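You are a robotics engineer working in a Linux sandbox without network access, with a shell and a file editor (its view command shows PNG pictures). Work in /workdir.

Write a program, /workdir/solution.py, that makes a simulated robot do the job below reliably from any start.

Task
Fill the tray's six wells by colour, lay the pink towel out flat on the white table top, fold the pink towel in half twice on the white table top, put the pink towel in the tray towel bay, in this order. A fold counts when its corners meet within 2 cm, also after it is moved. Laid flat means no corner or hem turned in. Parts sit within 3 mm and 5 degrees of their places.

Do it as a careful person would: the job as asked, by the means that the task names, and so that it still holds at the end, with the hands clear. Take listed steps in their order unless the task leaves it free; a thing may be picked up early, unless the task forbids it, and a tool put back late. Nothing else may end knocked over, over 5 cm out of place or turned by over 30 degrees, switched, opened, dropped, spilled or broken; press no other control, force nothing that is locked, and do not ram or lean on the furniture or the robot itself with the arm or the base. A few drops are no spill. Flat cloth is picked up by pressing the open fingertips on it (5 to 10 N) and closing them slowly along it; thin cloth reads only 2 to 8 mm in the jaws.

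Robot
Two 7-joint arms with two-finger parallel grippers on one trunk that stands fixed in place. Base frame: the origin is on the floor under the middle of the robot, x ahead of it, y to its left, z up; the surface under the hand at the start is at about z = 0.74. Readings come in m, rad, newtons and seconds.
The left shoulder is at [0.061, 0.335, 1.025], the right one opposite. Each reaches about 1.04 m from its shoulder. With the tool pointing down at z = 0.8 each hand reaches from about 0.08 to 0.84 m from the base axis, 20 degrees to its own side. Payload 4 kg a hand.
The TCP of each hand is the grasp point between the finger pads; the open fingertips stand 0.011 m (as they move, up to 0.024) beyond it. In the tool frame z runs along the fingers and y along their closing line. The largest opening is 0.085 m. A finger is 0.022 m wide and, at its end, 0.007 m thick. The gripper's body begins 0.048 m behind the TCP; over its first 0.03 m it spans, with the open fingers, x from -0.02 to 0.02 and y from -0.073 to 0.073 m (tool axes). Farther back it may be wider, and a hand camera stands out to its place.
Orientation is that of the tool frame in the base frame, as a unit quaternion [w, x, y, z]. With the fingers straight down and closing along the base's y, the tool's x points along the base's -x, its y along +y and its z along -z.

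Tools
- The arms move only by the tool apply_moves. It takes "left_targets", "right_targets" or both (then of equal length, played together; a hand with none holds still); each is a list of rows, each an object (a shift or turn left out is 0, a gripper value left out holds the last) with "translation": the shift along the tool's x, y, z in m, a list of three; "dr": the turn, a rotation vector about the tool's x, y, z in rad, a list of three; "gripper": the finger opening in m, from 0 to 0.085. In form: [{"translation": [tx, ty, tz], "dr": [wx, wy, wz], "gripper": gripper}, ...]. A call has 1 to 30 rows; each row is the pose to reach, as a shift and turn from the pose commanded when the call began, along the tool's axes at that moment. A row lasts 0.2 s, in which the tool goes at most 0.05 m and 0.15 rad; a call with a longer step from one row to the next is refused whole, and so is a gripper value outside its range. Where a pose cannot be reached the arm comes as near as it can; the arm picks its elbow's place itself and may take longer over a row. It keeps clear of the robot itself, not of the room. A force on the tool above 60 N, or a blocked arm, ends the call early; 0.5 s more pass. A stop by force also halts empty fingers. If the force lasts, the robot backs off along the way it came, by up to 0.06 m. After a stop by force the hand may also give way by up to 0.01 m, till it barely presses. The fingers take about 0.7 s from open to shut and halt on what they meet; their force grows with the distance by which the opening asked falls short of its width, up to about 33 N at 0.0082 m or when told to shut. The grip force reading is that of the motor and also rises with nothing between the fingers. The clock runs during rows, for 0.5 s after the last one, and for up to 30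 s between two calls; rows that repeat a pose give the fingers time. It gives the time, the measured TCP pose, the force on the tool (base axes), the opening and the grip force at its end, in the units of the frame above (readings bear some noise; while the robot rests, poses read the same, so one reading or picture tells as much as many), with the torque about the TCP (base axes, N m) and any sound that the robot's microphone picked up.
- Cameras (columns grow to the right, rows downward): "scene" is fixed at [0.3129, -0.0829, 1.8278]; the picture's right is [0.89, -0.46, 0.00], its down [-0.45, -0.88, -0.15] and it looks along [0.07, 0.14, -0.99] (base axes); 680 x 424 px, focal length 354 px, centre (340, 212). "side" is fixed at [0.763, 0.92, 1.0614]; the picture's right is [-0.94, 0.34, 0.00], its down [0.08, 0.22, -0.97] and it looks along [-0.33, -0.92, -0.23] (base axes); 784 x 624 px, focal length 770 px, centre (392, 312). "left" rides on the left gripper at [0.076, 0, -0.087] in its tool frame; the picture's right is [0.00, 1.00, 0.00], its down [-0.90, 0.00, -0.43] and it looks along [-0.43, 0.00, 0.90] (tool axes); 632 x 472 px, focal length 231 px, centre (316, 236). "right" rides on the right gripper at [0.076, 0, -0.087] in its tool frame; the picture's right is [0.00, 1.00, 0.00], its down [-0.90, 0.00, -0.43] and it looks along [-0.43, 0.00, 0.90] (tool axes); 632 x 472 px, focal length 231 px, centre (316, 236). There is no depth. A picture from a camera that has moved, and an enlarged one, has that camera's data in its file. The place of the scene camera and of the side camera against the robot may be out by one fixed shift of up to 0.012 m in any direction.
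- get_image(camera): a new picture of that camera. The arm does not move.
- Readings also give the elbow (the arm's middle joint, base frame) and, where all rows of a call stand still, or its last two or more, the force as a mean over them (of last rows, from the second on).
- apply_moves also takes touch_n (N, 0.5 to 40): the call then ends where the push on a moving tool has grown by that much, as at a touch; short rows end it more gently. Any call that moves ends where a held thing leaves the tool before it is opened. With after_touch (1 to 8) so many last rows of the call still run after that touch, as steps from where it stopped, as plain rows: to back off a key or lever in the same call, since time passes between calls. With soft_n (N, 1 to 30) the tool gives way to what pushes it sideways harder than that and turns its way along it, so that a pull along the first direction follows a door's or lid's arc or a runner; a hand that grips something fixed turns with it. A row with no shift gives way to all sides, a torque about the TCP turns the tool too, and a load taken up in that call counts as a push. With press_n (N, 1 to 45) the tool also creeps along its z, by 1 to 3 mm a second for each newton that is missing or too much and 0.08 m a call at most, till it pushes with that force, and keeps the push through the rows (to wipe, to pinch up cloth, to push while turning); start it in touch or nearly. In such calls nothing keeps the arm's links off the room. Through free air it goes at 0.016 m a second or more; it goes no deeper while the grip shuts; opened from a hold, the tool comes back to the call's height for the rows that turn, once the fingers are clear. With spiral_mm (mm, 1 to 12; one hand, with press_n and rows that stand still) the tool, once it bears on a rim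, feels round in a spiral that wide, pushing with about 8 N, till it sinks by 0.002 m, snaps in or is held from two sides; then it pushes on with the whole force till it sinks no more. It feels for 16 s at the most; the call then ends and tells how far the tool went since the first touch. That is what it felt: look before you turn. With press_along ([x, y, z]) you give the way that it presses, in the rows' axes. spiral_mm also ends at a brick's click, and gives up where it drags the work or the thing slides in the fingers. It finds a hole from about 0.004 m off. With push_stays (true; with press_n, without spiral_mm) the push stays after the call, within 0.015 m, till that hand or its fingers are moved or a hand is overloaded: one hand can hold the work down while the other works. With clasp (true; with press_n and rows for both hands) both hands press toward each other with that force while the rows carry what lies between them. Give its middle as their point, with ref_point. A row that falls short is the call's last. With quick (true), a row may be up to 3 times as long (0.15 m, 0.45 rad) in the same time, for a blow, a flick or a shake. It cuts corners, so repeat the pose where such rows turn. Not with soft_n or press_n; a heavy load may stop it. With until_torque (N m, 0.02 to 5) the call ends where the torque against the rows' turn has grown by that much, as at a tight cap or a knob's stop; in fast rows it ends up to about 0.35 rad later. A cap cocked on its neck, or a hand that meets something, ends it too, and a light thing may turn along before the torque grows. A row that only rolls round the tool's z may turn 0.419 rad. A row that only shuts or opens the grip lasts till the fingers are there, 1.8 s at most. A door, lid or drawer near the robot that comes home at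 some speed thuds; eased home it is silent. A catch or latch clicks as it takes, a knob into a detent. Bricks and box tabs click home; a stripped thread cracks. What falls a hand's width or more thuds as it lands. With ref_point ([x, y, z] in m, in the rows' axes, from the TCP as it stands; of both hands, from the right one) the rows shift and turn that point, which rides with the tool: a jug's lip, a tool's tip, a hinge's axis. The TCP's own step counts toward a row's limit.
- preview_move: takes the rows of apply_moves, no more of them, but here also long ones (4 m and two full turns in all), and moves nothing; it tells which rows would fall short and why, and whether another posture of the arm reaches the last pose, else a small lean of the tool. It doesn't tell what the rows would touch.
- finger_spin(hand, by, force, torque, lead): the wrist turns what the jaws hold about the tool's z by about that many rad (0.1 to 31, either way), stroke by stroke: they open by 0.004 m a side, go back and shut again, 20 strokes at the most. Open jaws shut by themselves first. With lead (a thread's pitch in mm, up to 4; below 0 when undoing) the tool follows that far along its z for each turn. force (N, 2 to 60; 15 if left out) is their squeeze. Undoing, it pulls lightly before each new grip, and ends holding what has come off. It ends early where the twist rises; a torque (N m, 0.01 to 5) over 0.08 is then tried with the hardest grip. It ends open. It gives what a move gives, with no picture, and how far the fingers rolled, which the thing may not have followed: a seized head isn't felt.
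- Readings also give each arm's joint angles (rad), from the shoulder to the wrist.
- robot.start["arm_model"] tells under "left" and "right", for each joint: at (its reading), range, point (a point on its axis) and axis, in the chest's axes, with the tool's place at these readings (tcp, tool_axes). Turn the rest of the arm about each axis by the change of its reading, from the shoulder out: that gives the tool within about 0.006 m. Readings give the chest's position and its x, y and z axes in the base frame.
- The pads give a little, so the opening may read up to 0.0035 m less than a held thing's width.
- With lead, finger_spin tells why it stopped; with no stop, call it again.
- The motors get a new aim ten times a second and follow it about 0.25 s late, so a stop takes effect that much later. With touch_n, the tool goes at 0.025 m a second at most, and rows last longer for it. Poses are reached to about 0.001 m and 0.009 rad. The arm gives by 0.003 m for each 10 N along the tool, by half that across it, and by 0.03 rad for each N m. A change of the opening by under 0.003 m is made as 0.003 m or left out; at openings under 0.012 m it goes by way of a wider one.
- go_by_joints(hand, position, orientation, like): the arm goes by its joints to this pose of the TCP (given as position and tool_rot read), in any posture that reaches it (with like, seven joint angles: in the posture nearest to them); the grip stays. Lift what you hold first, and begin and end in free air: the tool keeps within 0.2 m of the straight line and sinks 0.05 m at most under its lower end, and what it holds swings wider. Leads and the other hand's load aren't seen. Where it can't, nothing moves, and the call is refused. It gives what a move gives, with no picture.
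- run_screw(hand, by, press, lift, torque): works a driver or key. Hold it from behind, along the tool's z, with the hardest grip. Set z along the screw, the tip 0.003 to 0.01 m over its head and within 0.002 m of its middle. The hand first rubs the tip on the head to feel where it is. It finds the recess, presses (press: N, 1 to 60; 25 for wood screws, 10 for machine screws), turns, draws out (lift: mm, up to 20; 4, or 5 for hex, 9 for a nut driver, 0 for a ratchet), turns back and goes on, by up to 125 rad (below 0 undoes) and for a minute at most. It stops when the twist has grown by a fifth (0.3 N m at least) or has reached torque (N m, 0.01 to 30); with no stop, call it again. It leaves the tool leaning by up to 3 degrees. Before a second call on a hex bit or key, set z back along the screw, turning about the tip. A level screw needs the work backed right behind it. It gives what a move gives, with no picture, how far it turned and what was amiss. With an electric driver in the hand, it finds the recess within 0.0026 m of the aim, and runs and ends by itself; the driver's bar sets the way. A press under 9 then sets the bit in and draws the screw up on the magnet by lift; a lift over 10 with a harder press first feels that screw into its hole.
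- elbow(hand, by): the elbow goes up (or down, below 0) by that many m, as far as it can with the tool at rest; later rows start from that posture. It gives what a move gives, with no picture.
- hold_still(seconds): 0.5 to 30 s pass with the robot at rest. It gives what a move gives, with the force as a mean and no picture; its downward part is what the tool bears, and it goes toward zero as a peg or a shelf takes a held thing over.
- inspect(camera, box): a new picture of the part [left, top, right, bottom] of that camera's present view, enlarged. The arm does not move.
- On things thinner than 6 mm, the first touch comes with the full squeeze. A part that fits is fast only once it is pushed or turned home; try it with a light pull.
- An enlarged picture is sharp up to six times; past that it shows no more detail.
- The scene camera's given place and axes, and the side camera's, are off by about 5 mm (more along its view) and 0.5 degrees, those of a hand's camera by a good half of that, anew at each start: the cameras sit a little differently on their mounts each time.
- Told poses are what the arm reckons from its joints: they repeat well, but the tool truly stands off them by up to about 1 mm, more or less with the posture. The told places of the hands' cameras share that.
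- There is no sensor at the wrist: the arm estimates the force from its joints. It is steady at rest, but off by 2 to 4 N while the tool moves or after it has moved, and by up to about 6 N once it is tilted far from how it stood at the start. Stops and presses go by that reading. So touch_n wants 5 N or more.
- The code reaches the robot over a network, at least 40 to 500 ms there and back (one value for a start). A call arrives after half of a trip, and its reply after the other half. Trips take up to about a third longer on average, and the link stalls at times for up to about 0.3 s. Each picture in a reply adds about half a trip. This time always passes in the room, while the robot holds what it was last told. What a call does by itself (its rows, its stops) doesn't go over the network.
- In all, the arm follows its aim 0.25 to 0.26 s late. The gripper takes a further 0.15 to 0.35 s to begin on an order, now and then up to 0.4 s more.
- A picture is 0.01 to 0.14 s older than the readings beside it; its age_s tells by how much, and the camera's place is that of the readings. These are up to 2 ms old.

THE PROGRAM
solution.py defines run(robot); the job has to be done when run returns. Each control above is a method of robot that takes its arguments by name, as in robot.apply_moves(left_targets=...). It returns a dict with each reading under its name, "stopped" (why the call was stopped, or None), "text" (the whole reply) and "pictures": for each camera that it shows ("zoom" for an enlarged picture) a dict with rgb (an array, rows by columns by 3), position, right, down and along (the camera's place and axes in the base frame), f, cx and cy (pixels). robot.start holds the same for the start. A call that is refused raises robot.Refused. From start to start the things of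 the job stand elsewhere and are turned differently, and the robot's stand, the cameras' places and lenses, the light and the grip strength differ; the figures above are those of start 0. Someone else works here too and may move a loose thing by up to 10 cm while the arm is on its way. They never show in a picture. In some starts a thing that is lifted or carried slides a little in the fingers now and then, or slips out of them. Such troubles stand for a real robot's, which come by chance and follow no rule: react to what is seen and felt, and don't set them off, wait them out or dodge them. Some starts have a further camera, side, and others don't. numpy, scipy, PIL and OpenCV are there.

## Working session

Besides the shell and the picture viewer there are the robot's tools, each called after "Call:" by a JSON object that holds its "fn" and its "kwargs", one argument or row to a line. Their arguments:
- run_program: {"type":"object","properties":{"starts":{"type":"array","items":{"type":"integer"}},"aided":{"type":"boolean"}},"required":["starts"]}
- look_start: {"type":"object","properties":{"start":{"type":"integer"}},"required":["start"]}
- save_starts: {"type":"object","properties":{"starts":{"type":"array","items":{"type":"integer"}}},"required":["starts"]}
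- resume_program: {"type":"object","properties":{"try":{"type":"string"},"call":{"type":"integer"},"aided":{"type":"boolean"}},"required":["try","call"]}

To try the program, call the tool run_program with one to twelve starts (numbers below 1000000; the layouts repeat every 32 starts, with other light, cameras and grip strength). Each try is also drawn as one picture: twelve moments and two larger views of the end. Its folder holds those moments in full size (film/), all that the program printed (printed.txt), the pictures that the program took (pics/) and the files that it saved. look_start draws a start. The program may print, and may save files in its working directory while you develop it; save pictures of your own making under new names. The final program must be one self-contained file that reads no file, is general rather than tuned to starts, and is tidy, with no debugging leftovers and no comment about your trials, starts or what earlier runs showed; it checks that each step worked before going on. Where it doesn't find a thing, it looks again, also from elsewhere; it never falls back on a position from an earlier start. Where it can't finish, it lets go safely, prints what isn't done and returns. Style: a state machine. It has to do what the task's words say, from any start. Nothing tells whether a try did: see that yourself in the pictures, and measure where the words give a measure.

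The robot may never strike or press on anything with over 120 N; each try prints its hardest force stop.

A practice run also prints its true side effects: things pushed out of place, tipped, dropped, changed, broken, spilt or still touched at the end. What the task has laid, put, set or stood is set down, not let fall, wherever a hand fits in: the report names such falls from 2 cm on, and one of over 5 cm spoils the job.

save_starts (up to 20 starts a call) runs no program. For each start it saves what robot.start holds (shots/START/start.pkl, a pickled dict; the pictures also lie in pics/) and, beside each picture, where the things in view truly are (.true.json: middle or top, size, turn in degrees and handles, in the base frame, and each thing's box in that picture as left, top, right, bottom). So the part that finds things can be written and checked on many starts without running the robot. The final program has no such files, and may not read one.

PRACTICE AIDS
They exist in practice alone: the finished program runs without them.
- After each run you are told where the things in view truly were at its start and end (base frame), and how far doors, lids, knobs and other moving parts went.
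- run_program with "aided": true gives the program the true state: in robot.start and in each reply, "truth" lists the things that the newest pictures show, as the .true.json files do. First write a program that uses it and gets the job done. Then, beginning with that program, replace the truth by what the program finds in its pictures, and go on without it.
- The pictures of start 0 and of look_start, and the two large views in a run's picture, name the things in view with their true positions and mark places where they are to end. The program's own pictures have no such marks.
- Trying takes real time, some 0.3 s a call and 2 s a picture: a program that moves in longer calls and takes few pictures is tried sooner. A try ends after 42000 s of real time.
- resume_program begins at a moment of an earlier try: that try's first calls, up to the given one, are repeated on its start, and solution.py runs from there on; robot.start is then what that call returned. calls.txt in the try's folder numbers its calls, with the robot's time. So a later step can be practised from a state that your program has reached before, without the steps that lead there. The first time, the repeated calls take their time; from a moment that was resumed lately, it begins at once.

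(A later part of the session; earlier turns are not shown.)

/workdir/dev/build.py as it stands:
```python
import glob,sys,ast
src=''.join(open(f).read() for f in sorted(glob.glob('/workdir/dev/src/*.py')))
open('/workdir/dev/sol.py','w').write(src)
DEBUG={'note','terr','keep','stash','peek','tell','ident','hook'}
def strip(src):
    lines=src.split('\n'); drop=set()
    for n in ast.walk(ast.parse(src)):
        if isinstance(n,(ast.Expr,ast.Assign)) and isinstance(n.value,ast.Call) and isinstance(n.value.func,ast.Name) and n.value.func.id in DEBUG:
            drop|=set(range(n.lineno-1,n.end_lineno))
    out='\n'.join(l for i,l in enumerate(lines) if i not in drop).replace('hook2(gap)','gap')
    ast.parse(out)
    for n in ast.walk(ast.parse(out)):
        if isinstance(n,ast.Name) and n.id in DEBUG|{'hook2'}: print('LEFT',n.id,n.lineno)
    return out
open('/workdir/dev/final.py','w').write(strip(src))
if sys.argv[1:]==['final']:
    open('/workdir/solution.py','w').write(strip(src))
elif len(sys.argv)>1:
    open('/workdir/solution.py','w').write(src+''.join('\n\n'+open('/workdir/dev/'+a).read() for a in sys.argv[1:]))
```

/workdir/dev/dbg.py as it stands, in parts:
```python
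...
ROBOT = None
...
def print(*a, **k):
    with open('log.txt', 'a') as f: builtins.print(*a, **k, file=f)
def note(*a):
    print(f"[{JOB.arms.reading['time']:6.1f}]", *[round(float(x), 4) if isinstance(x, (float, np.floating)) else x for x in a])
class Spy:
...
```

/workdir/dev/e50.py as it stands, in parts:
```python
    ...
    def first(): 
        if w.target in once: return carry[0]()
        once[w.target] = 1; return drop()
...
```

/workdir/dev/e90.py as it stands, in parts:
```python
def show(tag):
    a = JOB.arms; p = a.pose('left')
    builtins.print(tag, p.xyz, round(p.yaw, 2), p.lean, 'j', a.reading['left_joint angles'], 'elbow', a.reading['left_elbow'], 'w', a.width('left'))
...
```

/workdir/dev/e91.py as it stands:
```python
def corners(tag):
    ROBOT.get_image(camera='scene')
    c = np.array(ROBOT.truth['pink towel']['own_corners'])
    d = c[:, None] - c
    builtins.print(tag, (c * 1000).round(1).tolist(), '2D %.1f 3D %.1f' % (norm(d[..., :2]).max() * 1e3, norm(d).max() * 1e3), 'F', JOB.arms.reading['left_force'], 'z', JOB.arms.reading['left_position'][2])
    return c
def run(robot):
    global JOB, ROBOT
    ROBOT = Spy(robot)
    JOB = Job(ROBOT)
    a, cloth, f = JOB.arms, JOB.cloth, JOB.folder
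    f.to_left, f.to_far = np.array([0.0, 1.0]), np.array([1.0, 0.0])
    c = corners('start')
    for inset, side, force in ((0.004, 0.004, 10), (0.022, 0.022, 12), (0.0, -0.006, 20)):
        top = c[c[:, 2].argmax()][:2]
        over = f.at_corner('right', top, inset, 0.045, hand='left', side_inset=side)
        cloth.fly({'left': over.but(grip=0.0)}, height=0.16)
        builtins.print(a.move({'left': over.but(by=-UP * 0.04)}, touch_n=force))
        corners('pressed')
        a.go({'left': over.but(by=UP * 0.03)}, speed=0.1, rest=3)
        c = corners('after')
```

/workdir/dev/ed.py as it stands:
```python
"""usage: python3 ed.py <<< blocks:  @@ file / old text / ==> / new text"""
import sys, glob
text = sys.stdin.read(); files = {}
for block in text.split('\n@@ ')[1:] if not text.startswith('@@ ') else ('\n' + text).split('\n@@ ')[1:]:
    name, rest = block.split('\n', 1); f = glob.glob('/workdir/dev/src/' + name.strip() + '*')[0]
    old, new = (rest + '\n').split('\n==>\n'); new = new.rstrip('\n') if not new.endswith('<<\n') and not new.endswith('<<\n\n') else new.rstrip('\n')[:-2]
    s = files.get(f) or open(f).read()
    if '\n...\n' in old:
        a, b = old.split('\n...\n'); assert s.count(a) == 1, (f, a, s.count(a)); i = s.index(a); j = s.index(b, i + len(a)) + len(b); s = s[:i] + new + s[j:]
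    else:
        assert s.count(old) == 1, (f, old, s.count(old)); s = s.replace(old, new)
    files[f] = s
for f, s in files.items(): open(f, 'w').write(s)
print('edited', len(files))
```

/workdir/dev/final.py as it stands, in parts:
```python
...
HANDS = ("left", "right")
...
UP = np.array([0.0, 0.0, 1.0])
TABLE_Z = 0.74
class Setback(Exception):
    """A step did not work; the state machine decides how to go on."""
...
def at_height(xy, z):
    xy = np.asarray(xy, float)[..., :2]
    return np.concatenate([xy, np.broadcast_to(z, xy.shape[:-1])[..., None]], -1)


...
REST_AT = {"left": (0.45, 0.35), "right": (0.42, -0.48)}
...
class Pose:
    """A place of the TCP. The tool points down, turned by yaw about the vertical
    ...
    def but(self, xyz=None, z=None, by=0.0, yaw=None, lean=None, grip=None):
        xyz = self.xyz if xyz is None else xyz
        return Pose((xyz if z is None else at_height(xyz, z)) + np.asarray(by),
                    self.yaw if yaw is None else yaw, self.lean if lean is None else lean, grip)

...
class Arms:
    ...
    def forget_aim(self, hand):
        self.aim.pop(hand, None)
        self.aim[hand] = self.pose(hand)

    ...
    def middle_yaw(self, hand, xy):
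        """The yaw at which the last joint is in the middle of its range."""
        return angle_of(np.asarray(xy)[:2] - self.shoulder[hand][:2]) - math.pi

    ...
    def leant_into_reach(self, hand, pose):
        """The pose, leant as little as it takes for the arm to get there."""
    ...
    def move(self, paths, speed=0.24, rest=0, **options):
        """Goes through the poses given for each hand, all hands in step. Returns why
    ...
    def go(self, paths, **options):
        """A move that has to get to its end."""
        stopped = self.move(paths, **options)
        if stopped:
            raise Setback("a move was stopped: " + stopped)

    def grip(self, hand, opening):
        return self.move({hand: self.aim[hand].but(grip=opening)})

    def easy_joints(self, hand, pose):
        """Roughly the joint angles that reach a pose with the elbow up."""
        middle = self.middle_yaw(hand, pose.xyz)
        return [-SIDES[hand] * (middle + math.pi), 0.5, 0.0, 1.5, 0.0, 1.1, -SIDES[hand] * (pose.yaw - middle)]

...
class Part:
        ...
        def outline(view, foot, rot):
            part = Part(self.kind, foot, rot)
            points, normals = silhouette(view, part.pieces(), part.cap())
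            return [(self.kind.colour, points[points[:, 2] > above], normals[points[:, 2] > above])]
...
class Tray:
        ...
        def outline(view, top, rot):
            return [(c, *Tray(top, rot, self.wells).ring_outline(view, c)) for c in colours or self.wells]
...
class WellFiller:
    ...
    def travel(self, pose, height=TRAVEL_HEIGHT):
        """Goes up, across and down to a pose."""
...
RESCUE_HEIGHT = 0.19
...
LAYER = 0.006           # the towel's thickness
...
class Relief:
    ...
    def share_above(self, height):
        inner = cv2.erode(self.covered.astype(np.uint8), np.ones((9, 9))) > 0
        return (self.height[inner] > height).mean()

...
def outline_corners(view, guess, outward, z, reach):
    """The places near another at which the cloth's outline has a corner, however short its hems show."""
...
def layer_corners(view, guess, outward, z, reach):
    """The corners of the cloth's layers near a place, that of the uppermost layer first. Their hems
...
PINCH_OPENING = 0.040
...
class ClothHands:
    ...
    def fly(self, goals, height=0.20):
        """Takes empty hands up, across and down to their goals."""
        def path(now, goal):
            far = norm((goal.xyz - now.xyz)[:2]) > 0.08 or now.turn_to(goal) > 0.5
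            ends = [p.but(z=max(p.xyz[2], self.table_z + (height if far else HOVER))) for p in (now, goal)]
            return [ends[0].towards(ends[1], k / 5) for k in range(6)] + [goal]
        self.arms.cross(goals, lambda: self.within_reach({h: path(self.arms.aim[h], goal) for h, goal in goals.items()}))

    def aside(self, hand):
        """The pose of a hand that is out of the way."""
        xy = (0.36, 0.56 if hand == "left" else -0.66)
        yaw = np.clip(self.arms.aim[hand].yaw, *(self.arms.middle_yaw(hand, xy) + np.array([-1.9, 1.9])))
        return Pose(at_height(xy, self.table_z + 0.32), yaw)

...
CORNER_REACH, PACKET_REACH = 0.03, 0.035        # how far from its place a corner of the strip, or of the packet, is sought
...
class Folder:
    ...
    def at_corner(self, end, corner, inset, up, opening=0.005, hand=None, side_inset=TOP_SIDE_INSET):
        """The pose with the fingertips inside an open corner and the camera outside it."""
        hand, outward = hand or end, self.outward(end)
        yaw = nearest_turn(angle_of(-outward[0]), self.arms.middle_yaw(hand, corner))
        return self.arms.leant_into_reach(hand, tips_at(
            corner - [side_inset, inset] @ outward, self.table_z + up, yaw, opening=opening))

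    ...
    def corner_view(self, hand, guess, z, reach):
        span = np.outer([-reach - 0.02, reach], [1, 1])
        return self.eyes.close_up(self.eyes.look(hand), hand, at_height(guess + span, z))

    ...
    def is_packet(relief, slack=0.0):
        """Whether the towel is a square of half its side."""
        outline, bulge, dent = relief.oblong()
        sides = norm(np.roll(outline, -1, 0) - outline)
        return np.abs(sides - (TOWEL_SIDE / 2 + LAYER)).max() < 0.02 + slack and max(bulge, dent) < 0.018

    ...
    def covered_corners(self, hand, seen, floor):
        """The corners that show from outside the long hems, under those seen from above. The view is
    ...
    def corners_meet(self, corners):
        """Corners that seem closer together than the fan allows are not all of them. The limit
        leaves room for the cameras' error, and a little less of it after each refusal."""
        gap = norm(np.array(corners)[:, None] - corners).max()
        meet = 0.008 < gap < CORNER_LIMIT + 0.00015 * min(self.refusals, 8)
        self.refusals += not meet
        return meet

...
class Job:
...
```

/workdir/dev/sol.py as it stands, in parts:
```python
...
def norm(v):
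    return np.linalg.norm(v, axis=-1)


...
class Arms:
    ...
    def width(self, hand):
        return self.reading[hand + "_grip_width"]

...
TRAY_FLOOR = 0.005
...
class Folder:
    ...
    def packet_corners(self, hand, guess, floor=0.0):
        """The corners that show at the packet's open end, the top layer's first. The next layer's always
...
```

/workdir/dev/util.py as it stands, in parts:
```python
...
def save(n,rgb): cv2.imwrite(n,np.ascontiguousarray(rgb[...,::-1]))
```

Call:
{"fn": "resume_program", "kwargs": {
  "try": "107_start148",
  "call": 573,
  "aided": true
}}

```text
start 148: the program ran to its end; ended at 920 s after 17 calls; force stops 0; side effects: none; picture: runs/112_start148/film.png
truly, at the start (base frame, m): green mask cup middle [0.565, 0.381, 0.763], turned -90.0 degrees; orange scrub pot middle [0.634, 0.318, 0.765], turned -91.0 degrees; blue toner flask middle [0.562, 0.131, 0.783], turned 2.0 degrees; black charcoal tub middle [0.587, 0.082, 0.766], turned -96.0 degrees; red balm stick middle [0.381, 0.009, 0.771], turned 51.0 degrees; purple face roller middle [0.805, 0.364, 0.796], turned 163.0 degrees; pink towel middle [0.781, 0.204, 0.759], its own corners [[0.79, 0.216, 0.743], [0.891, 0.164, 0.747], [0.676, 0.138, 0.743], [0.759, 0.333, 0.743]], 37% lying open; white table top top [0.608, -0.256, 0.74], turned 90.0 degrees; tray towel bay top [0.39, 0.225, 0.745], turned 90.0 degrees; facial tray middle [0.39, 0.269, 0.752], turned -90.0 degrees; roller holder middle [0.648, 0.393, 0.753], turned -90.0 degrees
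truly, at the end (base frame, m): green mask cup middle [0.465, 0.373, 0.768], turned -90.0 degrees; orange scrub pot middle [0.403, 0.393, 0.77], turned -77.0 degrees; blue toner flask middle [0.36, 0.351, 0.788], turned -14.0 degrees; black charcoal tub middle [0.306, 0.367, 0.771], turned -50.0 degrees; red balm stick middle [0.343, 0.399, 0.776], turned 171.0 degrees; purple face roller middle [0.413, 0.345, 0.801], turned 180.0 degrees; pink towel middle [0.389, 0.216, 0.757], its own corners [[0.461, 0.146, 0.748], [0.465, 0.143, 0.76], [0.457, 0.136, 0.761], [0.456, 0.133, 0.753]], 27% lying open; white table top top [0.608, -0.256, 0.74], turned 90.0 degrees; tray towel bay top [0.39, 0.224, 0.745], turned 90.0 degrees; facial tray middle [0.39, 0.268, 0.752], turned -90.0 degrees; roller holder middle [0.648, 0.393, 0.753], turned -90.0 degrees; folded grey t-shirt middle [0.462, -0.79, 0.769], turned -89.0 degrees; folded grey t-shirt middle [0.479, -0.785, 0.749], turned -91.0 degrees
start [[463.0, 144.0, 748.0], [462.0, 146.0, 769.0], [457.0, 136.0, 762.0], [457.0, 131.0, 753.0]] 2D 15.8 3D 22.5 F [1.9, 0.7, 0.8] z 1.0599
stopped in row 1 (left hand): the force on the tool changed by as much as was asked; the commanded pose now lies on the row's line, as far along as the tool got
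pressed [[463.0, 144.0, 746.0], [462.0, 144.0, 753.0], [457.0, 135.0, 752.0], [457.0, 131.0, 748.0]] 2D 14.3 3D 14.8 F [0.0, 0.7, 5.7] z 0.7799
after [[463.0, 144.0, 748.0], [464.0, 144.0, 768.0], [457.0, 135.0, 761.0], [457.0, 132.0, 753.0]] 2D 13.9 3D 20.4 F [0.0, 0.5, 1.5] z 0.8375
stopped in row 1 (left hand): the force on the tool changed by as much as was asked; the commanded pose now lies on the row's line, as far along as the tool got
pressed [[463.0, 144.0, 747.0], [463.0, 145.0, 762.0], [457.0, 135.0, 756.0], [457.0, 131.0, 751.0]] 2D 15.2 3D 18.8 F [0.1, 1.4, 5.5] z 0.7817
after [[463.0, 144.0, 748.0], [464.0, 144.0, 769.0], [458.0, 135.0, 761.0], [457.0, 131.0, 753.0]] 2D 14.8 3D 21.8 F [1.0, 0.6, 1.3] z 0.8379
None
pressed [[463.0, 145.0, 746.0], [465.0, 143.0, 746.0], [457.0, 136.0, 748.0], [457.0, 132.0, 746.0]] 2D 14.3 3D 14.3 F [1.4, -1.1, 9.6] z 0.7736
after [[461.0, 146.0, 748.0], [465.0, 143.0, 760.0], [457.0, 136.0, 761.0], [456.0, 133.0, 753.0]] 2D 13.9 3D 16.9 F [-1.2, -0.3, 0.7] z 0.8337
```

```bash
cd /workdir && cp dev/solution_b107.py solution.py
```

```text
(no output)
```

```bash
cd /workdir && cat > /tmp/t3d.py <<'EOF'
import glob,re,numpy as np
def gaps(l):
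    t=l.split('|')[0].split()[3:]
    c=np.array([[float(x) for x in t[i+1:i+4]] for i in range(0,16,4)]); d=c[:,None]-c
    return "2D %4.1f 3D %4.1f z%s"%(np.linalg.norm(d[...,:2],axis=-1).max(),np.linalg.norm(d,axis=-1).max(),np.sort(c[:,2]).astype(int).tolist())
for f in sorted(glob.glob('runs/106_*/log.txt')):
    last={}
    for l in open(f):
        m=re.match(r'\s+TELL (\w+)',l)
        if m: last[m[1]]=l
    print(f[9:17],*[k+' '+gaps(last[k])+' |' for k in ('end2','pinched3','stowed')])
EOF
python3 /tmp/t3d.py
cd dev && sed -i 's/for inset, side, force in .*/for inset, side, force in ((0.003, -0.004, 20),):/' e91.py && cat >> e91.py <<'EOF'
    ROBOT.hold_still(seconds=5)
    c = corners('later')
    seen = f.packet_corners('left', c[:, :2].mean(0), TRAY_FLOOR)
    builtins.print(np.array(seen) * 1000, len(seen) and norm(np.array(seen)[:, None] - seen).max())
def hook(hand, view, guess, outward, layers, reach, found): return found
def stash(*a, **k): pass
EOF
python3 build.py dbg.py e91.py
```

```text
start128 end2 2D 12.4 3D 18.8 z[3, 8, 12, 21] | pinched3 2D 30.2 3D 55.6 z[4, 14, 39, 53] | stowed 2D 13.6 3D 18.8 z[8, 12, 16, 25] |
start129 end2 2D 13.2 3D 20.8 z[4, 9, 21, 23] | pinched3 2D 47.9 3D 64.5 z[9, 19, 29, 57] | stowed 2D 15.2 3D 22.8 z[9, 12, 25, 29] |
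start130 end2 2D 14.1 3D 19.9 z[4, 10, 15, 23] | pinched3 2D 30.2 3D 48.1 z[9, 12, 19, 50] | stowed 2D 15.7 3D 19.1 z[8, 13, 17, 27] |
start131 end2 2D 15.7 3D 19.1 z[3, 6, 14, 20] | pinched3 2D 44.2 3D 66.0 z[16, 17, 30, 65] | stowed 2D 13.3 3D 19.3 z[8, 11, 18, 25] |
start132 end2 2D 14.4 3D 19.3 z[3, 9, 15, 20] | pinched3 2D 22.4 3D 47.2 z[3, 8, 21, 48] | stowed 2D 16.1 3D 19.3 z[8, 13, 20, 25] |
start133 end2 2D 12.2 3D 21.4 z[3, 6, 21, 21] | pinched3 2D 34.4 3D 60.6 z[3, 10, 43, 56] | stowed 2D 13.5 3D 20.1 z[8, 13, 23, 26] |
start134 end2 2D 14.3 3D 20.1 z[3, 10, 17, 22] | pinched3 2D 34.5 3D 58.7 z[3, 10, 17, 55] | stowed 2D 15.1 3D 20.8 z[8, 14, 21, 28] |
start135 end2 2D 11.0 3D 18.3 z[3, 8, 14, 21] | pinched3 2D 36.1 3D 62.4 z[3, 13, 22, 58] | stowed 2D 11.2 3D 17.4 z[8, 13, 18, 25] |
start136 end2 2D 14.3 3D 21.2 z[5, 10, 19, 25] | pinched3 2D 43.4 3D 66.8 z[8, 19, 35, 62] | stowed 2D 17.0 3D 21.6 z[8, 13, 24, 28] |
start137 end2 2D 13.5 3D 23.0 z[6, 10, 22, 25] | pinched3 2D 43.2 3D 65.8 z[6, 16, 36, 59] | stowed 2D 17.8 3D 24.6 z[10, 11, 25, 30] |
start138 end2 2D 14.2 3D 23.6 z[6, 8, 14, 25] | pinched3 2D 46.5 3D 74.1 z[3, 13, 45, 61] | stowed 2D 17.0 3D 23.3 z[10, 13, 18, 30] |
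start139 end2 2D 14.4 3D 21.5 z[3, 6, 17, 22] | pinched3 2D 20.2 3D 51.9 z[4, 28, 39, 52] | stowed 2D 15.5 3D 22.1 z[8, 10, 21, 26] |
```

Call:
{"fn": "resume_program", "kwargs": {
  "try": "107_start148",
  "call": 573,
  "aided": true
}}

```text
start 148: the program ran to its end; ended at 921 s after 16 calls; force stops 0; side effects: none; picture: runs/113_start148/film.png
truly, at the start (base frame, m): green mask cup middle [0.565, 0.381, 0.763], turned -90.0 degrees; orange scrub pot middle [0.634, 0.318, 0.765], turned -91.0 degrees; blue toner flask middle [0.562, 0.131, 0.783], turned 2.0 degrees; black charcoal tub middle [0.587, 0.082, 0.766], turned -96.0 degrees; red balm stick middle [0.381, 0.009, 0.771], turned 51.0 degrees; purple face roller middle [0.805, 0.364, 0.796], turned 163.0 degrees; pink towel middle [0.781, 0.204, 0.759], its own corners [[0.79, 0.216, 0.743], [0.891, 0.164, 0.747], [0.676, 0.138, 0.743], [0.759, 0.333, 0.743]], 37% lying open; white table top top [0.608, -0.256, 0.74], turned 90.0 degrees; tray towel bay top [0.39, 0.225, 0.745], turned 90.0 degrees; facial tray middle [0.39, 0.269, 0.752], turned -90.0 degrees; roller holder middle [0.648, 0.393, 0.753], turned -90.0 degrees
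truly, at the end (base frame, m): green mask cup middle [0.465, 0.373, 0.768], turned -90.0 degrees; orange scrub pot middle [0.403, 0.393, 0.77], turned -77.0 degrees; blue toner flask middle [0.36, 0.351, 0.788], turned -14.0 degrees; black charcoal tub middle [0.306, 0.367, 0.771], turned -50.0 degrees; red balm stick middle [0.343, 0.399, 0.776], turned 171.0 degrees; purple face roller middle [0.413, 0.345, 0.801], turned 180.0 degrees; pink towel middle [0.388, 0.216, 0.757], its own corners [[0.462, 0.144, 0.748], [0.464, 0.144, 0.767], [0.457, 0.135, 0.762], [0.457, 0.131, 0.753]], 26% lying open; white table top top [0.608, -0.256, 0.74], turned 90.0 degrees; tray towel bay top [0.39, 0.224, 0.745], turned 90.0 degrees; roller holder middle [0.648, 0.393, 0.753], turned -90.0 degrees; facial tray middle [0.39, 0.268, 0.752], turned -90.0 degrees; folded grey t-shirt middle [0.462, -0.79, 0.769], turned -89.0 degrees; folded grey t-shirt middle [0.479, -0.785, 0.749], turned -91.0 degrees
start [[463.0, 144.0, 748.0], [462.0, 146.0, 769.0], [457.0, 136.0, 762.0], [457.0, 131.0, 753.0]] 2D 15.8 3D 22.5 F [1.9, 0.7, 0.8] z 1.0599
None
pressed [[462.0, 145.0, 746.0], [462.0, 144.0, 750.0], [457.0, 136.0, 750.0], [457.0, 132.0, 747.0]] 2D 13.9 3D 14.0 F [-2.0, 2.9, 17.4] z 0.7766
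after [[462.0, 144.0, 748.0], [464.0, 144.0, 767.0], [457.0, 135.0, 762.0], [457.0, 131.0, 753.0]] 2D 14.8 3D 20.3 F [-0.2, 0.2, 1.6] z 0.832
later [[462.0, 144.0, 748.0], [464.0, 144.0, 767.0], [457.0, 135.0, 762.0], [457.0, 131.0, 753.0]] 2D 14.8 3D 20.3 F [-0.2, 0.2, 1.6] z 0.832
[[463.  141.9]
 [455.4 129.9]
 [462.4 142.9]
 [454.8 130.1]
 [454.8 143.6]
 [458.3 143.2]
 [454.8 134.8]
 [454.8 130.4]] 0.01488623525274262
```

```bash
cd /workdir/dev && sed -i 's/for inset, side, force in .*/for inset, side, force in ((-0.002, -0.007, 20),):/' e91.py && python3 build.py dbg.py e91.py
```

```text
(no output)
```

Call:
{"fn": "resume_program", "kwargs": {
  "try": "107_start148",
  "call": 573,
  "aided": true
}}

```text
start 148: the program ran to its end; ended at 921 s after 16 calls; force stops 0; side effects: none; picture: runs/114_start148/film.png
truly, at the start (base frame, m): green mask cup middle [0.565, 0.381, 0.763], turned -90.0 degrees; orange scrub pot middle [0.634, 0.318, 0.765], turned -91.0 degrees; blue toner flask middle [0.562, 0.131, 0.783], turned 2.0 degrees; black charcoal tub middle [0.587, 0.082, 0.766], turned -96.0 degrees; red balm stick middle [0.381, 0.009, 0.771], turned 51.0 degrees; purple face roller middle [0.805, 0.364, 0.796], turned 163.0 degrees; pink towel middle [0.781, 0.204, 0.759], its own corners [[0.79, 0.216, 0.743], [0.891, 0.164, 0.747], [0.676, 0.138, 0.743], [0.759, 0.333, 0.743]], 37% lying open; white table top top [0.608, -0.256, 0.74], turned 90.0 degrees; tray towel bay top [0.39, 0.225, 0.745], turned 90.0 degrees; facial tray middle [0.39, 0.269, 0.752], turned -90.0 degrees; roller holder middle [0.648, 0.393, 0.753], turned -90.0 degrees
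truly, at the end (base frame, m): green mask cup middle [0.465, 0.373, 0.768], turned -90.0 degrees; orange scrub pot middle [0.403, 0.393, 0.77], turned -77.0 degrees; blue toner flask middle [0.36, 0.351, 0.788], turned -14.0 degrees; black charcoal tub middle [0.306, 0.367, 0.771], turned -50.0 degrees; red balm stick middle [0.343, 0.399, 0.776], turned 171.0 degrees; purple face roller middle [0.413, 0.345, 0.801], turned 180.0 degrees; pink towel middle [0.389, 0.216, 0.757], its own corners [[0.462, 0.145, 0.748], [0.465, 0.143, 0.763], [0.457, 0.136, 0.761], [0.456, 0.132, 0.753]], 27% lying open; white table top top [0.608, -0.256, 0.74], turned 90.0 degrees; tray towel bay top [0.39, 0.225, 0.745], turned 90.0 degrees; roller holder middle [0.648, 0.393, 0.753], turned -90.0 degrees; facial tray middle [0.39, 0.269, 0.752], turned -90.0 degrees; folded grey t-shirt middle [0.462, -0.79, 0.769], turned -89.0 degrees; folded grey t-shirt middle [0.479, -0.785, 0.749], turned -91.0 degrees
start [[463.0, 144.0, 748.0], [462.0, 146.0, 769.0], [457.0, 136.0, 762.0], [457.0, 131.0, 753.0]] 2D 15.8 3D 22.5 F [1.9, 0.7, 0.8] z 1.0599
None
pressed [[463.0, 144.0, 746.0], [462.0, 145.0, 748.0], [457.0, 136.0, 749.0], [457.0, 132.0, 747.0]] 2D 13.9 3D 14.0 F [0.7, 1.0, 10.0] z 0.7739
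after [[462.0, 145.0, 748.0], [465.0, 143.0, 763.0], [457.0, 136.0, 761.0], [456.0, 132.0, 753.0]] 2D 14.3 3D 17.4 F [-0.3, 0.2, 1.5] z 0.8348
later [[462.0, 145.0, 748.0], [465.0, 143.0, 763.0], [457.0, 136.0, 761.0], [456.0, 132.0, 753.0]] 2D 14.3 3D 17.4 F [-0.3, 0.2, 1.5] z 0.8348
[[464.6 142. ]
 [455.4 130.8]
 [464.  142.2]
 [454.8 131. ]
 [454.8 144.7]
 [454.8 143.5]
 [458.3 144.3]
 [454.8 135.5]
 [454.8 131.5]] 0.014732277488562238
```

```bash
cd /workdir && cp dev/solution_b107.py solution.py
```

```text
(no output)
```

```bash
cd /workdir/dev && python3 ed.py <<'EOF'
@@ 70
STROKE_LANES = ((0.038, 0.11), (0.13, 0.075, 0.02))     # inside the long hems: a first round and a second
==>
STROKE_LANES = ((0.038, 0.11), (0.13, 0.075, 0.02))     # inside the long hems: a first round and a second

# The stack of corners is patted just outside the top layer's long hem and its short one.
PAT_OUT, PAT_SIDE_OUT, PAT_HEIGHT, PAT_FORCE = 0.001, 0.006, 0.04, 16.0
@@ 70
        self.stowed = False

    def take_bearings(self, corners):
==>
        self.open_corner = self.top = None      # about where the packet's corners lie, and the top one
        self.stowed = False

    def take_bearings(self, corners):
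@@ 70
    def packet_corners(self, hand, guess, floor=0.0):
...
        return found + covered if covered else []
==>
    def packet_corners(self, hand, floor=0.0):
        """The packet's corners that show from above, the top layer's first. The next layer's always
        stands out under it; where it doesn't, one of the two is turned back, and there are none."""
        guess, outward, z = self.open_corner, self.outward("right"), self.table_z + floor + 3 * LAYER
        pose = self.at_corner("right", guess, 0.0, 0.082 + floor, hand=hand, side_inset=0.070)
        self.cloth.fly({hand: pose.but(grip=PINCH_OPENING)})
        view = self.corner_view(hand, guess, z, PACKET_REACH)
        found = layer_corners(view, guess, outward, z, PACKET_REACH)
        found = hook("right", view, guess, outward, 3 + floor / LAYER, PACKET_REACH, found)
        return found + outline_corners(view, guess, outward, z, PACKET_REACH + 0.005) if len(found) > 1 else []

    def sight_top(self, hand, guess, floor=0.0):
        """Looks for the packet's top corner near a place; says whether it lies there."""
        other = HANDS[hand == "left"]
        self.cloth.fly({other: self.cloth.aside(other)})
        self.open_corner = guess
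        self.top = next(iter(self.packet_corners(hand, floor)), None)
        return self.top is not None

    def pat(self, hand, floor=0.0):
        """Pats the stack of corners down with the closed fingertips. Returns the corners that then show."""
        over = self.at_corner("right", self.top, -PAT_OUT, floor + PAT_HEIGHT, hand=hand, side_inset=-PAT_SIDE_OUT)
        self.arms.grip(hand, 0.0)
        self.cloth.fly({hand: over}, height=0.11)
        self.arms.move({hand: over.but(by=-UP * PAT_HEIGHT)}, touch_n=PAT_FORCE)
        self.arms.go({hand: over}, speed=0.1)
        seen = self.packet_corners(hand, floor)
        covered = self.covered_corners(hand, seen, floor) if seen else []
        return seen + covered if covered else []
@@ 70
    def check_second(self):
...
        self.stack = np.vstack([self.stack[:2], seen])
==>
    def stroke_again(self):
        if not self.strokes:
            raise Setback("the second fold has gone wrong")
        return "stroke"

    def check_second(self):
        """Sees that the towel is a square packet with its top corner laid out."""
        relief = self.cloth.relief()
        neat = self.is_packet(relief) and relief.share_above(7 * LAYER) < 0.025
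        return "pat on table" if neat and self.sight_top("right", self.stack[:2].mean(0)) else self.stroke_again()

    def pat_on_table(self):
        """Pats the four corners down and sees that they meet. The lower two are known from before they were covered."""
        seen = self.pat("right")
        if not seen:
            return self.stroke_again()
        self.stack = np.vstack([self.stack[:2], seen])
@@ 70
        """Sees that the packet lies inside the bay, and that its corners still meet."""
==>
        """Sees that the packet lies inside the bay with its top corner laid out."""
@@ 70
        seen = self.packet_corners("left", outline[0] - 0.005 * (self.to_far - self.to_left), TRAY_FLOOR)
...
            raise Setback("the towel's corners no longer meet")
==>
        if not self.sight_top("left", outline[0] - 0.005 * (self.to_far - self.to_left), TRAY_FLOOR):
            raise Setback("a corner of the towel is turned back")
        return "pat in bay"

    def pat_in_bay(self):
        """Pats the four corners down and sees that they still meet."""
        seen = self.pat("left", TRAY_FLOOR)
        if not seen or not self.corners_meet(seen):
            raise Setback("the towel's corners no longer meet")
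@@ 90
            "stow": (3, folder.stow, "put down"),
            "check bay": (3, folder.check_bay, "find room"),
==>
            "pat on table": (2, folder.pat_on_table, "look at towel"),
            "stow": (3, folder.stow, "put down"),
            "check bay": (3, folder.check_bay, "find room"),
            "pat in bay": (3, folder.pat_in_bay, "find room"),
@@ 10
    def unwind(self, hand):
...
        self.forget_aim(hand)
==>
    def wrist_flipped(self, hand):
        """Whether the forearm has rolled over, so that the last joint is near one of its ends."""
        return abs(self.reading[hand + "_joint angles"][4]) > 2.0

    def unwind(self, hand):
        """Goes up, then through free air by the joints, and ends high over the table in the easy posture.
        Where the arm finds no way, the hand is first turned back to the middle of its range."""
        note('unwind', hand, self.reading[hand + '_joint angles'])
        if self.aim[hand].xyz[2] < TABLE_Z + 0.22:
            self.move({hand: self.leant_into_reach(hand, self.aim[hand].but(z=TABLE_Z + 0.28))})
        try:
            self.go_to_rest(hand)
        except Setback:
            now = self.aim[hand]
            self.move({hand: self.leant_into_reach(hand, Pose(now.xyz, self.middle_yaw(hand, now.xyz)))})
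            note('turned back', hand, self.reading[hand + '_joint angles'], self.reading[hand + '_elbow'])
            self.go_to_rest(hand)

    def go_to_rest(self, hand):
        pose = Pose(at_height(REST_AT[hand], TABLE_Z + 0.30), self.middle_yaw(hand, REST_AT[hand]))
        x, y, z, w = Rotation.from_matrix(pose.rot).as_quat().tolist()
        try:
            self.reading = self.robot.go_by_joints(hand=hand, position=pose.xyz.tolist(),
                                                   orientation=[w, x, y, z], like=self.easy_joints(hand, pose))
        except self.robot.Refused as refusal:
            raise Setback(f"the {hand} arm finds no way: {refusal}") from None
        self.forget_aim(hand)
@@ 45
            wells.travel(pose.but(by=UP * 0.03), RESCUE_HEIGHT)
==>
            if arms.wrist_flipped(hand):
                with contextlib.suppress(Setback):
                    arms.unwind(hand)
            wells.travel(pose.but(by=UP * 0.03), RESCUE_HEIGHT)
@@ 90
PATIENCE = 10           # setbacks in a row in one state
==>
PATIENCE = 15           # setbacks in a row in one state
EOF
cat > e92.py <<'EOF'
def corners(tag):
    ROBOT.get_image(camera='scene')
    c = np.array(ROBOT.truth['pink towel']['own_corners'])
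    d = c[:, None] - c
    builtins.print(tag, (c * 1000).round(1).tolist(), '2D %.1f 3D %.1f' % (norm(d[..., :2]).max() * 1e3, norm(d).max() * 1e3), JOB.arms.reading['time'])
    return c
def hook(hand, view, guess, outward, layers, reach, found): return found
def stash(*a, **k): pass
def run(robot):
    global JOB, ROBOT
    ROBOT = Spy(robot)
    JOB = Job(ROBOT)
    a, cloth, f = JOB.arms, JOB.cloth, JOB.folder
    f.to_left, f.to_far = np.array([0.0, 1.0]), np.array([1.0, 0.0])
    c = corners('start')
    builtins.print(f.sight_top('left', c[:, :2].mean(0), TRAY_FLOOR), f.top)
    corners('seen')
    builtins.print(f.pat_in_bay())
    c = corners('patted')
    f.stack = c[[0, 3], :2]; f.table_z += TRAY_FLOOR
    builtins.print(f.sight_top('right', f.stack.mean(0)), f.top)
    try: builtins.print(f.pat_on_table())
    except Setback as s: builtins.print(s)
    c = corners('patted right')
EOF
python3 build.py dbg.py e92.py; python3 undef.py final.py | grep -v "unused local"
```

```text
edited 4
unused globals ['run']
unused methods []
unread attrs set()
```

Call:
{"fn": "resume_program", "kwargs": {
  "try": "107_start148",
  "call": 573,
  "aided": true
}}

```text
start 148: the program ran to its end; ended at 938 s after 30 calls; force stops 0; side effects: none; picture: runs/115_start148/film.png
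truly, at the start (base frame, m): green mask cup middle [0.565, 0.381, 0.763], turned -90.0 degrees; orange scrub pot middle [0.634, 0.318, 0.765], turned -91.0 degrees; blue toner flask middle [0.562, 0.131, 0.783], turned 2.0 degrees; black charcoal tub middle [0.587, 0.082, 0.766], turned -96.0 degrees; red balm stick middle [0.381, 0.009, 0.771], turned 51.0 degrees; purple face roller middle [0.805, 0.364, 0.796], turned 163.0 degrees; pink towel middle [0.781, 0.204, 0.759], its own corners [[0.79, 0.216, 0.743], [0.891, 0.164, 0.747], [0.676, 0.138, 0.743], [0.759, 0.333, 0.743]], 37% lying open; white table top top [0.608, -0.256, 0.74], turned 90.0 degrees; tray towel bay top [0.39, 0.225, 0.745], turned 90.0 degrees; facial tray middle [0.39, 0.269, 0.752], turned -90.0 degrees; roller holder middle [0.648, 0.393, 0.753], turned -90.0 degrees
truly, at the end (base frame, m): green mask cup middle [0.465, 0.373, 0.768], turned -90.0 degrees; orange scrub pot middle [0.403, 0.392, 0.77], turned -77.0 degrees; blue toner flask middle [0.36, 0.35, 0.788], turned -14.0 degrees; black charcoal tub middle [0.306, 0.367, 0.771], turned -50.0 degrees; red balm stick middle [0.343, 0.398, 0.776], turned 171.0 degrees; purple face roller middle [0.413, 0.345, 0.801], turned 179.0 degrees; pink towel middle [0.389, 0.216, 0.757], its own corners [[0.461, 0.145, 0.748], [0.464, 0.142, 0.76], [0.456, 0.137, 0.761], [0.455, 0.133, 0.752]], 26% lying open; white table top top [0.608, -0.256, 0.74], turned 90.0 degrees; tray towel bay top [0.39, 0.224, 0.745], turned 90.0 degrees; facial tray middle [0.39, 0.268, 0.752], turned -90.0 degrees; roller holder middle [0.648, 0.393, 0.753], turned -90.0 degrees
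start [[463.0, 144.0, 748.0], [462.0, 146.0, 769.0], [457.0, 136.0, 762.0], [457.0, 131.0, 753.0]] 2D 15.8 3D 22.5 895.0
True [0.4615 0.1455]
seen [[463.0, 144.0, 748.0], [462.0, 146.0, 769.0], [457.0, 136.0, 762.0], [457.0, 131.0, 753.0]] 2D 15.8 3D 22.5 905.1
check all
patted [[461.0, 146.0, 748.0], [464.0, 143.0, 761.0], [457.0, 137.0, 762.0], [456.0, 133.0, 753.0]] 2D 13.9 3D 17.1 918.3
True [0.4619 0.1397]
the second fold has gone wrong
patted right [[461.0, 145.0, 748.0], [464.0, 142.0, 760.0], [456.0, 137.0, 761.0], [455.0, 133.0, 752.0]] 2D 13.4 3D 16.1 937.6
```

```bash
cd /workdir/dev && cat ../runs/115_start148/log.txt; cat > e90.py <<'EOF'
def show(tag):
    a = JOB.arms; p = a.pose('left')
    builtins.print(tag, p.xyz, round(p.yaw, 2), p.lean, 'j', a.reading['left_joint angles'], 'elbow', a.reading['left_elbow'], 'w', a.width('left'))
def run(robot):
    global JOB, ROBOT
    ROBOT = Spy(robot)
    JOB = Job(ROBOT)
    a = JOB.arms
    a.opening['left'] = 0.029
    show('start')
    builtins.print(a.move({'left': [a.aim['left'].but(z=0.93), Pose([0.456, -0.0258, 0.93], -1.61, [0.32, -0.75])]}))
    show('stuck')
    try:
        a.unwind('left'); show('unwound')
    except Setback as s:
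        builtins.print(s); show('refused')
EOF
python3 build.py dbg.py e90.py
```

```text
[ 918.3] packet corners [[0.0, 0.0], [10.0, -8.0], [-1.0, -0.0], [9.0, -9.0], [-4.0, -6.0], [-2.0, -9.0], [-1.0, -9.0], [5.0, -9.0], [9.0, -9.0]] EST 13.8463
```

Call:
{"fn": "resume_program", "kwargs": {
  "try": "107_start140",
  "call": 94
}}

```text
start 140: the program ran to its end; ended at 209 s after 5 calls; force stops 0; side effects: facial gel is still touched; picture: runs/116_start140/film.png
truly, at the start (base frame, m): green mask cup middle [0.505, 0.393, 0.763], turned -90.0 degrees; orange scrub pot middle [0.569, 0.311, 0.765], turned -40.0 degrees; blue toner flask middle [0.569, 0.08, 0.783], turned 176.0 degrees; black charcoal tub middle [0.46, -0.049, 0.766], turned 107.0 degrees; red balm stick middle [0.501, 0.251, 0.771], turned 82.0 degrees; purple face roller middle [0.665, 0.413, 0.796], turned -84.0 degrees; pink towel middle [0.728, 0.18, 0.759], its own corners [[0.739, 0.187, 0.743], [0.842, 0.149, 0.748], [0.622, 0.072, 0.743], [0.695, 0.309, 0.743]], 37% lying open; white table top top [0.558, -0.256, 0.74], turned 90.0 degrees; tray towel bay top [0.34, 0.225, 0.745], turned 90.0 degrees; facial tray middle [0.34, 0.269, 0.752], turned -90.0 degrees; roller holder middle [0.598, 0.393, 0.753], turned -90.0 degrees
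truly, at the end (base frame, m): green mask cup middle [0.505, 0.393, 0.763], turned -90.0 degrees; orange scrub pot middle [0.569, 0.311, 0.765], turned -40.0 degrees; blue toner flask middle [0.569, 0.08, 0.783], turned 176.0 degrees; black charcoal tub middle [0.455, 0.351, 1.015], turned 16.0 degrees; red balm stick middle [0.501, 0.251, 0.771], turned 82.0 degrees; purple face roller middle [0.665, 0.413, 0.796], turned -84.0 degrees; pink towel middle [0.728, 0.18, 0.759], its own corners [[0.739, 0.187, 0.743], [0.842, 0.149, 0.748], [0.622, 0.072, 0.743], [0.695, 0.309, 0.743]], 37% lying open; white table top top [0.558, -0.256, 0.74], turned 90.0 degrees; tray towel bay top [0.34, 0.225, 0.745], turned 90.0 degrees; facial tray middle [0.34, 0.269, 0.752], turned -90.0 degrees; roller holder middle [0.598, 0.393, 0.753], turned -90.0 degrees; folded grey t-shirt middle [0.412, -0.79, 0.769], turned -89.0 degrees; folded grey t-shirt middle [0.429, -0.785, 0.749], turned -91.0 degrees
start [ 0.4466 -0.0285  0.8116] -3.85 [ 0.5901 -0.5076] j [0.175, 0.948, -0.86, 2.295, 2.506, 0.918, -2.251] elbow [0.395, 0.279, 1.274] w 0.0325
out of reach
stuck [ 0.456  -0.0255  0.9286] -1.67 [ 0.3292 -0.7453] j [0.164, 1.995, -2.669, 2.149, 2.128, 2.053, -3.058] elbow [0.4419, 0.2839, 0.8539] w 0.0325
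unwound [0.4498 0.3498 1.0403] -3.09 [0.004  0.0001] j [-0.265, 0.223, -0.265, 1.634, 0.061, 1.292, -0.065] elbow [0.147, 0.3589, 1.436] w 0.0325
```

```bash
cd /workdir && cp dev/solution_b107.py solution.py && cat runs/116_start140/log.txt
```

```text
   REACH 1 ['left hand out of reach, approached as far as the arm can: row 21 (row 21: joint 6, 7 at its end (1 is at the shoulder); short by 0.001 m and 0.052 rad)']
[ 197.4] unwind left [0.164, 1.995, -2.669, 2.149, 2.128, 2.053, -3.058]
   REACH 2 ['left hand out of reach, approached as far as the arm can: row 1 (row 1: joint 6, 7 at its end (1 is at the shoulder); short by 0.035 m and 0.0 rad)']
[ 203.9] turned back left [0.141, 1.21, -1.707, 1.347, 1.255, 1.756, -0.813] [0.4489, 0.2871, 1.1799]
```

```bash
cd /workdir && tail -16 runs/115_start148/calls.txt | tr '\n' ';'; python3 - <<'EOF'
import glob,re
from PIL import Image
z=sorted(glob.glob('runs/115_start148/pics/*_zoom.png'),key=lambda f:int(re.findall(r'(\d+)_zoom',f)[0]))
print(z)
s=Image.new('RGB',(632*3,472*2))
for i,f in enumerate(z[-6:]): s.paste(Image.open(f).convert('RGB').resize((632,472)),(632*(i%3),472*(i//3)))
s.save('/tmp/p115.png')
EOF
grep -n "def layer_corners" -A42 dev/src/50_relief.py; grep -n "def hem_edges" -A52 dev/src/50_relief.py
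```

```text
588 918.3 s apply_moves;589 918.3 s get_image;590 918.5 s inspect;591 918.6 s get_image;592 922.1 s apply_moves;593 928.1 s apply_moves;594 928.2 s get_image;595 928.3 s inspect;596 929.9 s apply_moves;597 931.9 s apply_moves;598 934.0 s apply_moves;599 935.0 s apply_moves;600 937.6 s apply_moves;601 937.7 s get_image;602 937.8 s inspect;603 938.0 s get_image;['runs/115_start148/pics/636_zoom.png', 'runs/115_start148/pics/644_zoom.png', 'runs/115_start148/pics/647_zoom.png', 'runs/115_start148/pics/652_zoom.png', 'runs/115_start148/pics/659_zoom.png']
235:def layer_corners(view, guess, outward, z, reach):
236-    """The corners of the cloth's layers near a place, that of the uppermost layer first. Their hems
237-    face the two ways in outward. Only the hems of the uppermost layer run on uncovered."""
238-    cell, length, farther = 0.0004, 32, 36
239-    offsets = grid((-reach - (length + farther) * cell,) * 2, (reach,) * 2, cell)
240-    pixels = view.project(at_height(guess + offsets @ outward, z))
241-    cloth = view.sample(view.mask("pink"), pixels)
242-    hems, run_on = [], []
243-    for axis in (0, 1):
244-        edge = cv2.dilate(hem_edges(view, pixels, cloth, axis), np.ones((3, 3)))
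245-        shares = []
246-        for end in range(-12, 13, 2):
247-            line = cv2.line(np.zeros((25, length + 1), np.float32), (length - 1, 12), (0, 12 + end), 1.0)
248-            line, anchor = (line, (length, 12)) if axis == 0 else (line.T, (12, length))
249-            shares.append(cv2.filter2D(edge, -1, line / line.sum(), anchor=anchor, borderType=cv2.BORDER_CONSTANT))
250-        hems.append(np.max(shares, 0))
251-        run_on.append(np.roll(cv2.dilate(hems[-1], np.ones((21, 1) if axis == 0 else (1, 21))), farther, 1 - axis))
252-    score = np.minimum(*hems) * (offsets > -reach).all(-1)
253-    ranking, least, corners = blurred(score, 1.2), max(0.85, score.max()) - 0.13, []
254-    while score.max() > least:
255-        best = np.unravel_index((ranking * (score > least)).argmax(), score.shape)
256-        corners.append((np.minimum(*run_on)[best] < 0.65, offsets[best].sum(), best))
257-        score = np.where(norm(offsets - offsets[best]) < 0.004, 0, score)
258-    return [guess + offsets[best] @ outward for *_, best in sorted(corners)]
206:def hem_edges(view, pixels, cloth, axis, squarely=False):
207-    """How clearly a hem ends at each of a grid of pixels, going outward along one of its axes.
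208-    Seen from above, a hem ends in the shadow that it casts on what lies under it."""
209-    cloth = blurred(cloth, 1)
210-    slopes = np.gradient(blurred(view.sample(np.log(view.rgb.sum(-1) + 6), pixels), 1) + cloth)
211-    seen = cv2.erode(view.sees(pixels).astype(np.uint8), np.ones((9, 9)))
212-    drop = np.maximum(-slopes[axis], 0) * (np.roll(cloth, 2, axis) > 0.5) * seen
213-    crest = drop >= np.max([np.roll(drop, 1, axis), np.roll(drop, -1, axis), squarely * np.abs(slopes[1 - axis])], 0)
214-    return (np.clip(drop / 0.014 - 0.6, 0, 1) * crest).astype(np.float32)
215-
216-
217-def hem_ends(view, guess, outward, z, reach):
218-    """The places near another at which the layers end, in a view from outside the second of their hems.
219-    The cloth is told by a redness that stays the same in the yellow light from the tray."""
220-    offsets, length = grid((-reach,) * 2, (reach,) * 2, 0.0004), 8
221-    pixels = view.project(at_height(guess + offsets @ outward, z))
222-    pink = view.sample(view.mask("pink"), pixels) > 0.5
223-    if not pink.any():
224-        return []
225-    redness = np.log(blurred(view.sample(view.rgb, pixels), 1.5) / view.white + 0.01) @ [1.0, -1.41, 0.41]
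226-    cloth = (redness > 0.8 * np.median(redness[pink])).astype(np.uint8)
227-    cloth = largest_patch(cv2.morphologyEx(cloth, cv2.MORPH_OPEN, np.ones((5, 5))))
228-    edge = cv2.dilate(hem_edges(view, pixels, cloth, 0, squarely=True), np.ones((3, 1)))
229-    ends = cv2.blur(edge, (length, 1), anchor=(length - 1, 0), borderType=cv2.BORDER_CONSTANT) > 0.9
230-    count, labels = cv2.connectedComponents(cv2.dilate(ends.astype(np.uint8), np.ones((3, 9))))
231-    lines = [offsets[ends & (labels == k)] for k in range(1, count)]
232-    return [guess + line[line[:, 1].argmax()] @ outward for line in lines]
233-
234-
235-def layer_corners(view, guess, outward, z, reach):
236-    """The corners of the cloth's layers near a place, that of the uppermost layer first. Their hems
237-    face the two ways in outward. Only the hems of the uppermost layer run on uncovered."""
238-    cell, length, farther = 0.0004, 32, 36
239-    offsets = grid((-reach - (length + farther) * cell,) * 2, (reach,) * 2, cell)
240-    pixels = view.project(at_height(guess + offsets @ outward, z))
241-    cloth = view.sample(view.mask("pink"), pixels)
242-    hems, run_on = [], []
243-    for axis in (0, 1):
244-        edge = cv2.dilate(hem_edges(view, pixels, cloth, axis), np.ones((3, 3)))
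245-        shares = []
246-        for end in range(-12, 13, 2):
247-            line = cv2.line(np.zeros((25, length + 1), np.float32), (length - 1, 12), (0, 12 + end), 1.0)
248-            line, anchor = (line, (length, 12)) if axis == 0 else (line.T, (12, length))
249-            shares.append(cv2.filter2D(edge, -1, line / line.sum(), anchor=anchor, borderType=cv2.BORDER_CONSTANT))
250-        hems.append(np.max(shares, 0))
251-        run_on.append(np.roll(cv2.dilate(hems[-1], np.ones((21, 1) if axis == 0 else (1, 21))), farther, 1 - axis))
252-    score = np.minimum(*hems) * (offsets > -reach).all(-1)
253-    ranking, least, corners = blurred(score, 1.2), max(0.85, score.max()) - 0.13, []
254-    while score.max() > least:
255-        best = np.unravel_index((ranking * (score > least)).argmax(), score.shape)
256-        corners.append((np.minimum(*run_on)[best] < 0.65, offsets[best].sum(), best))
257-        score = np.where(norm(offsets - offsets[best]) < 0.004, 0, score)
258-    return [guess + offsets[best] @ outward for *_, best in sorted(corners)]
```

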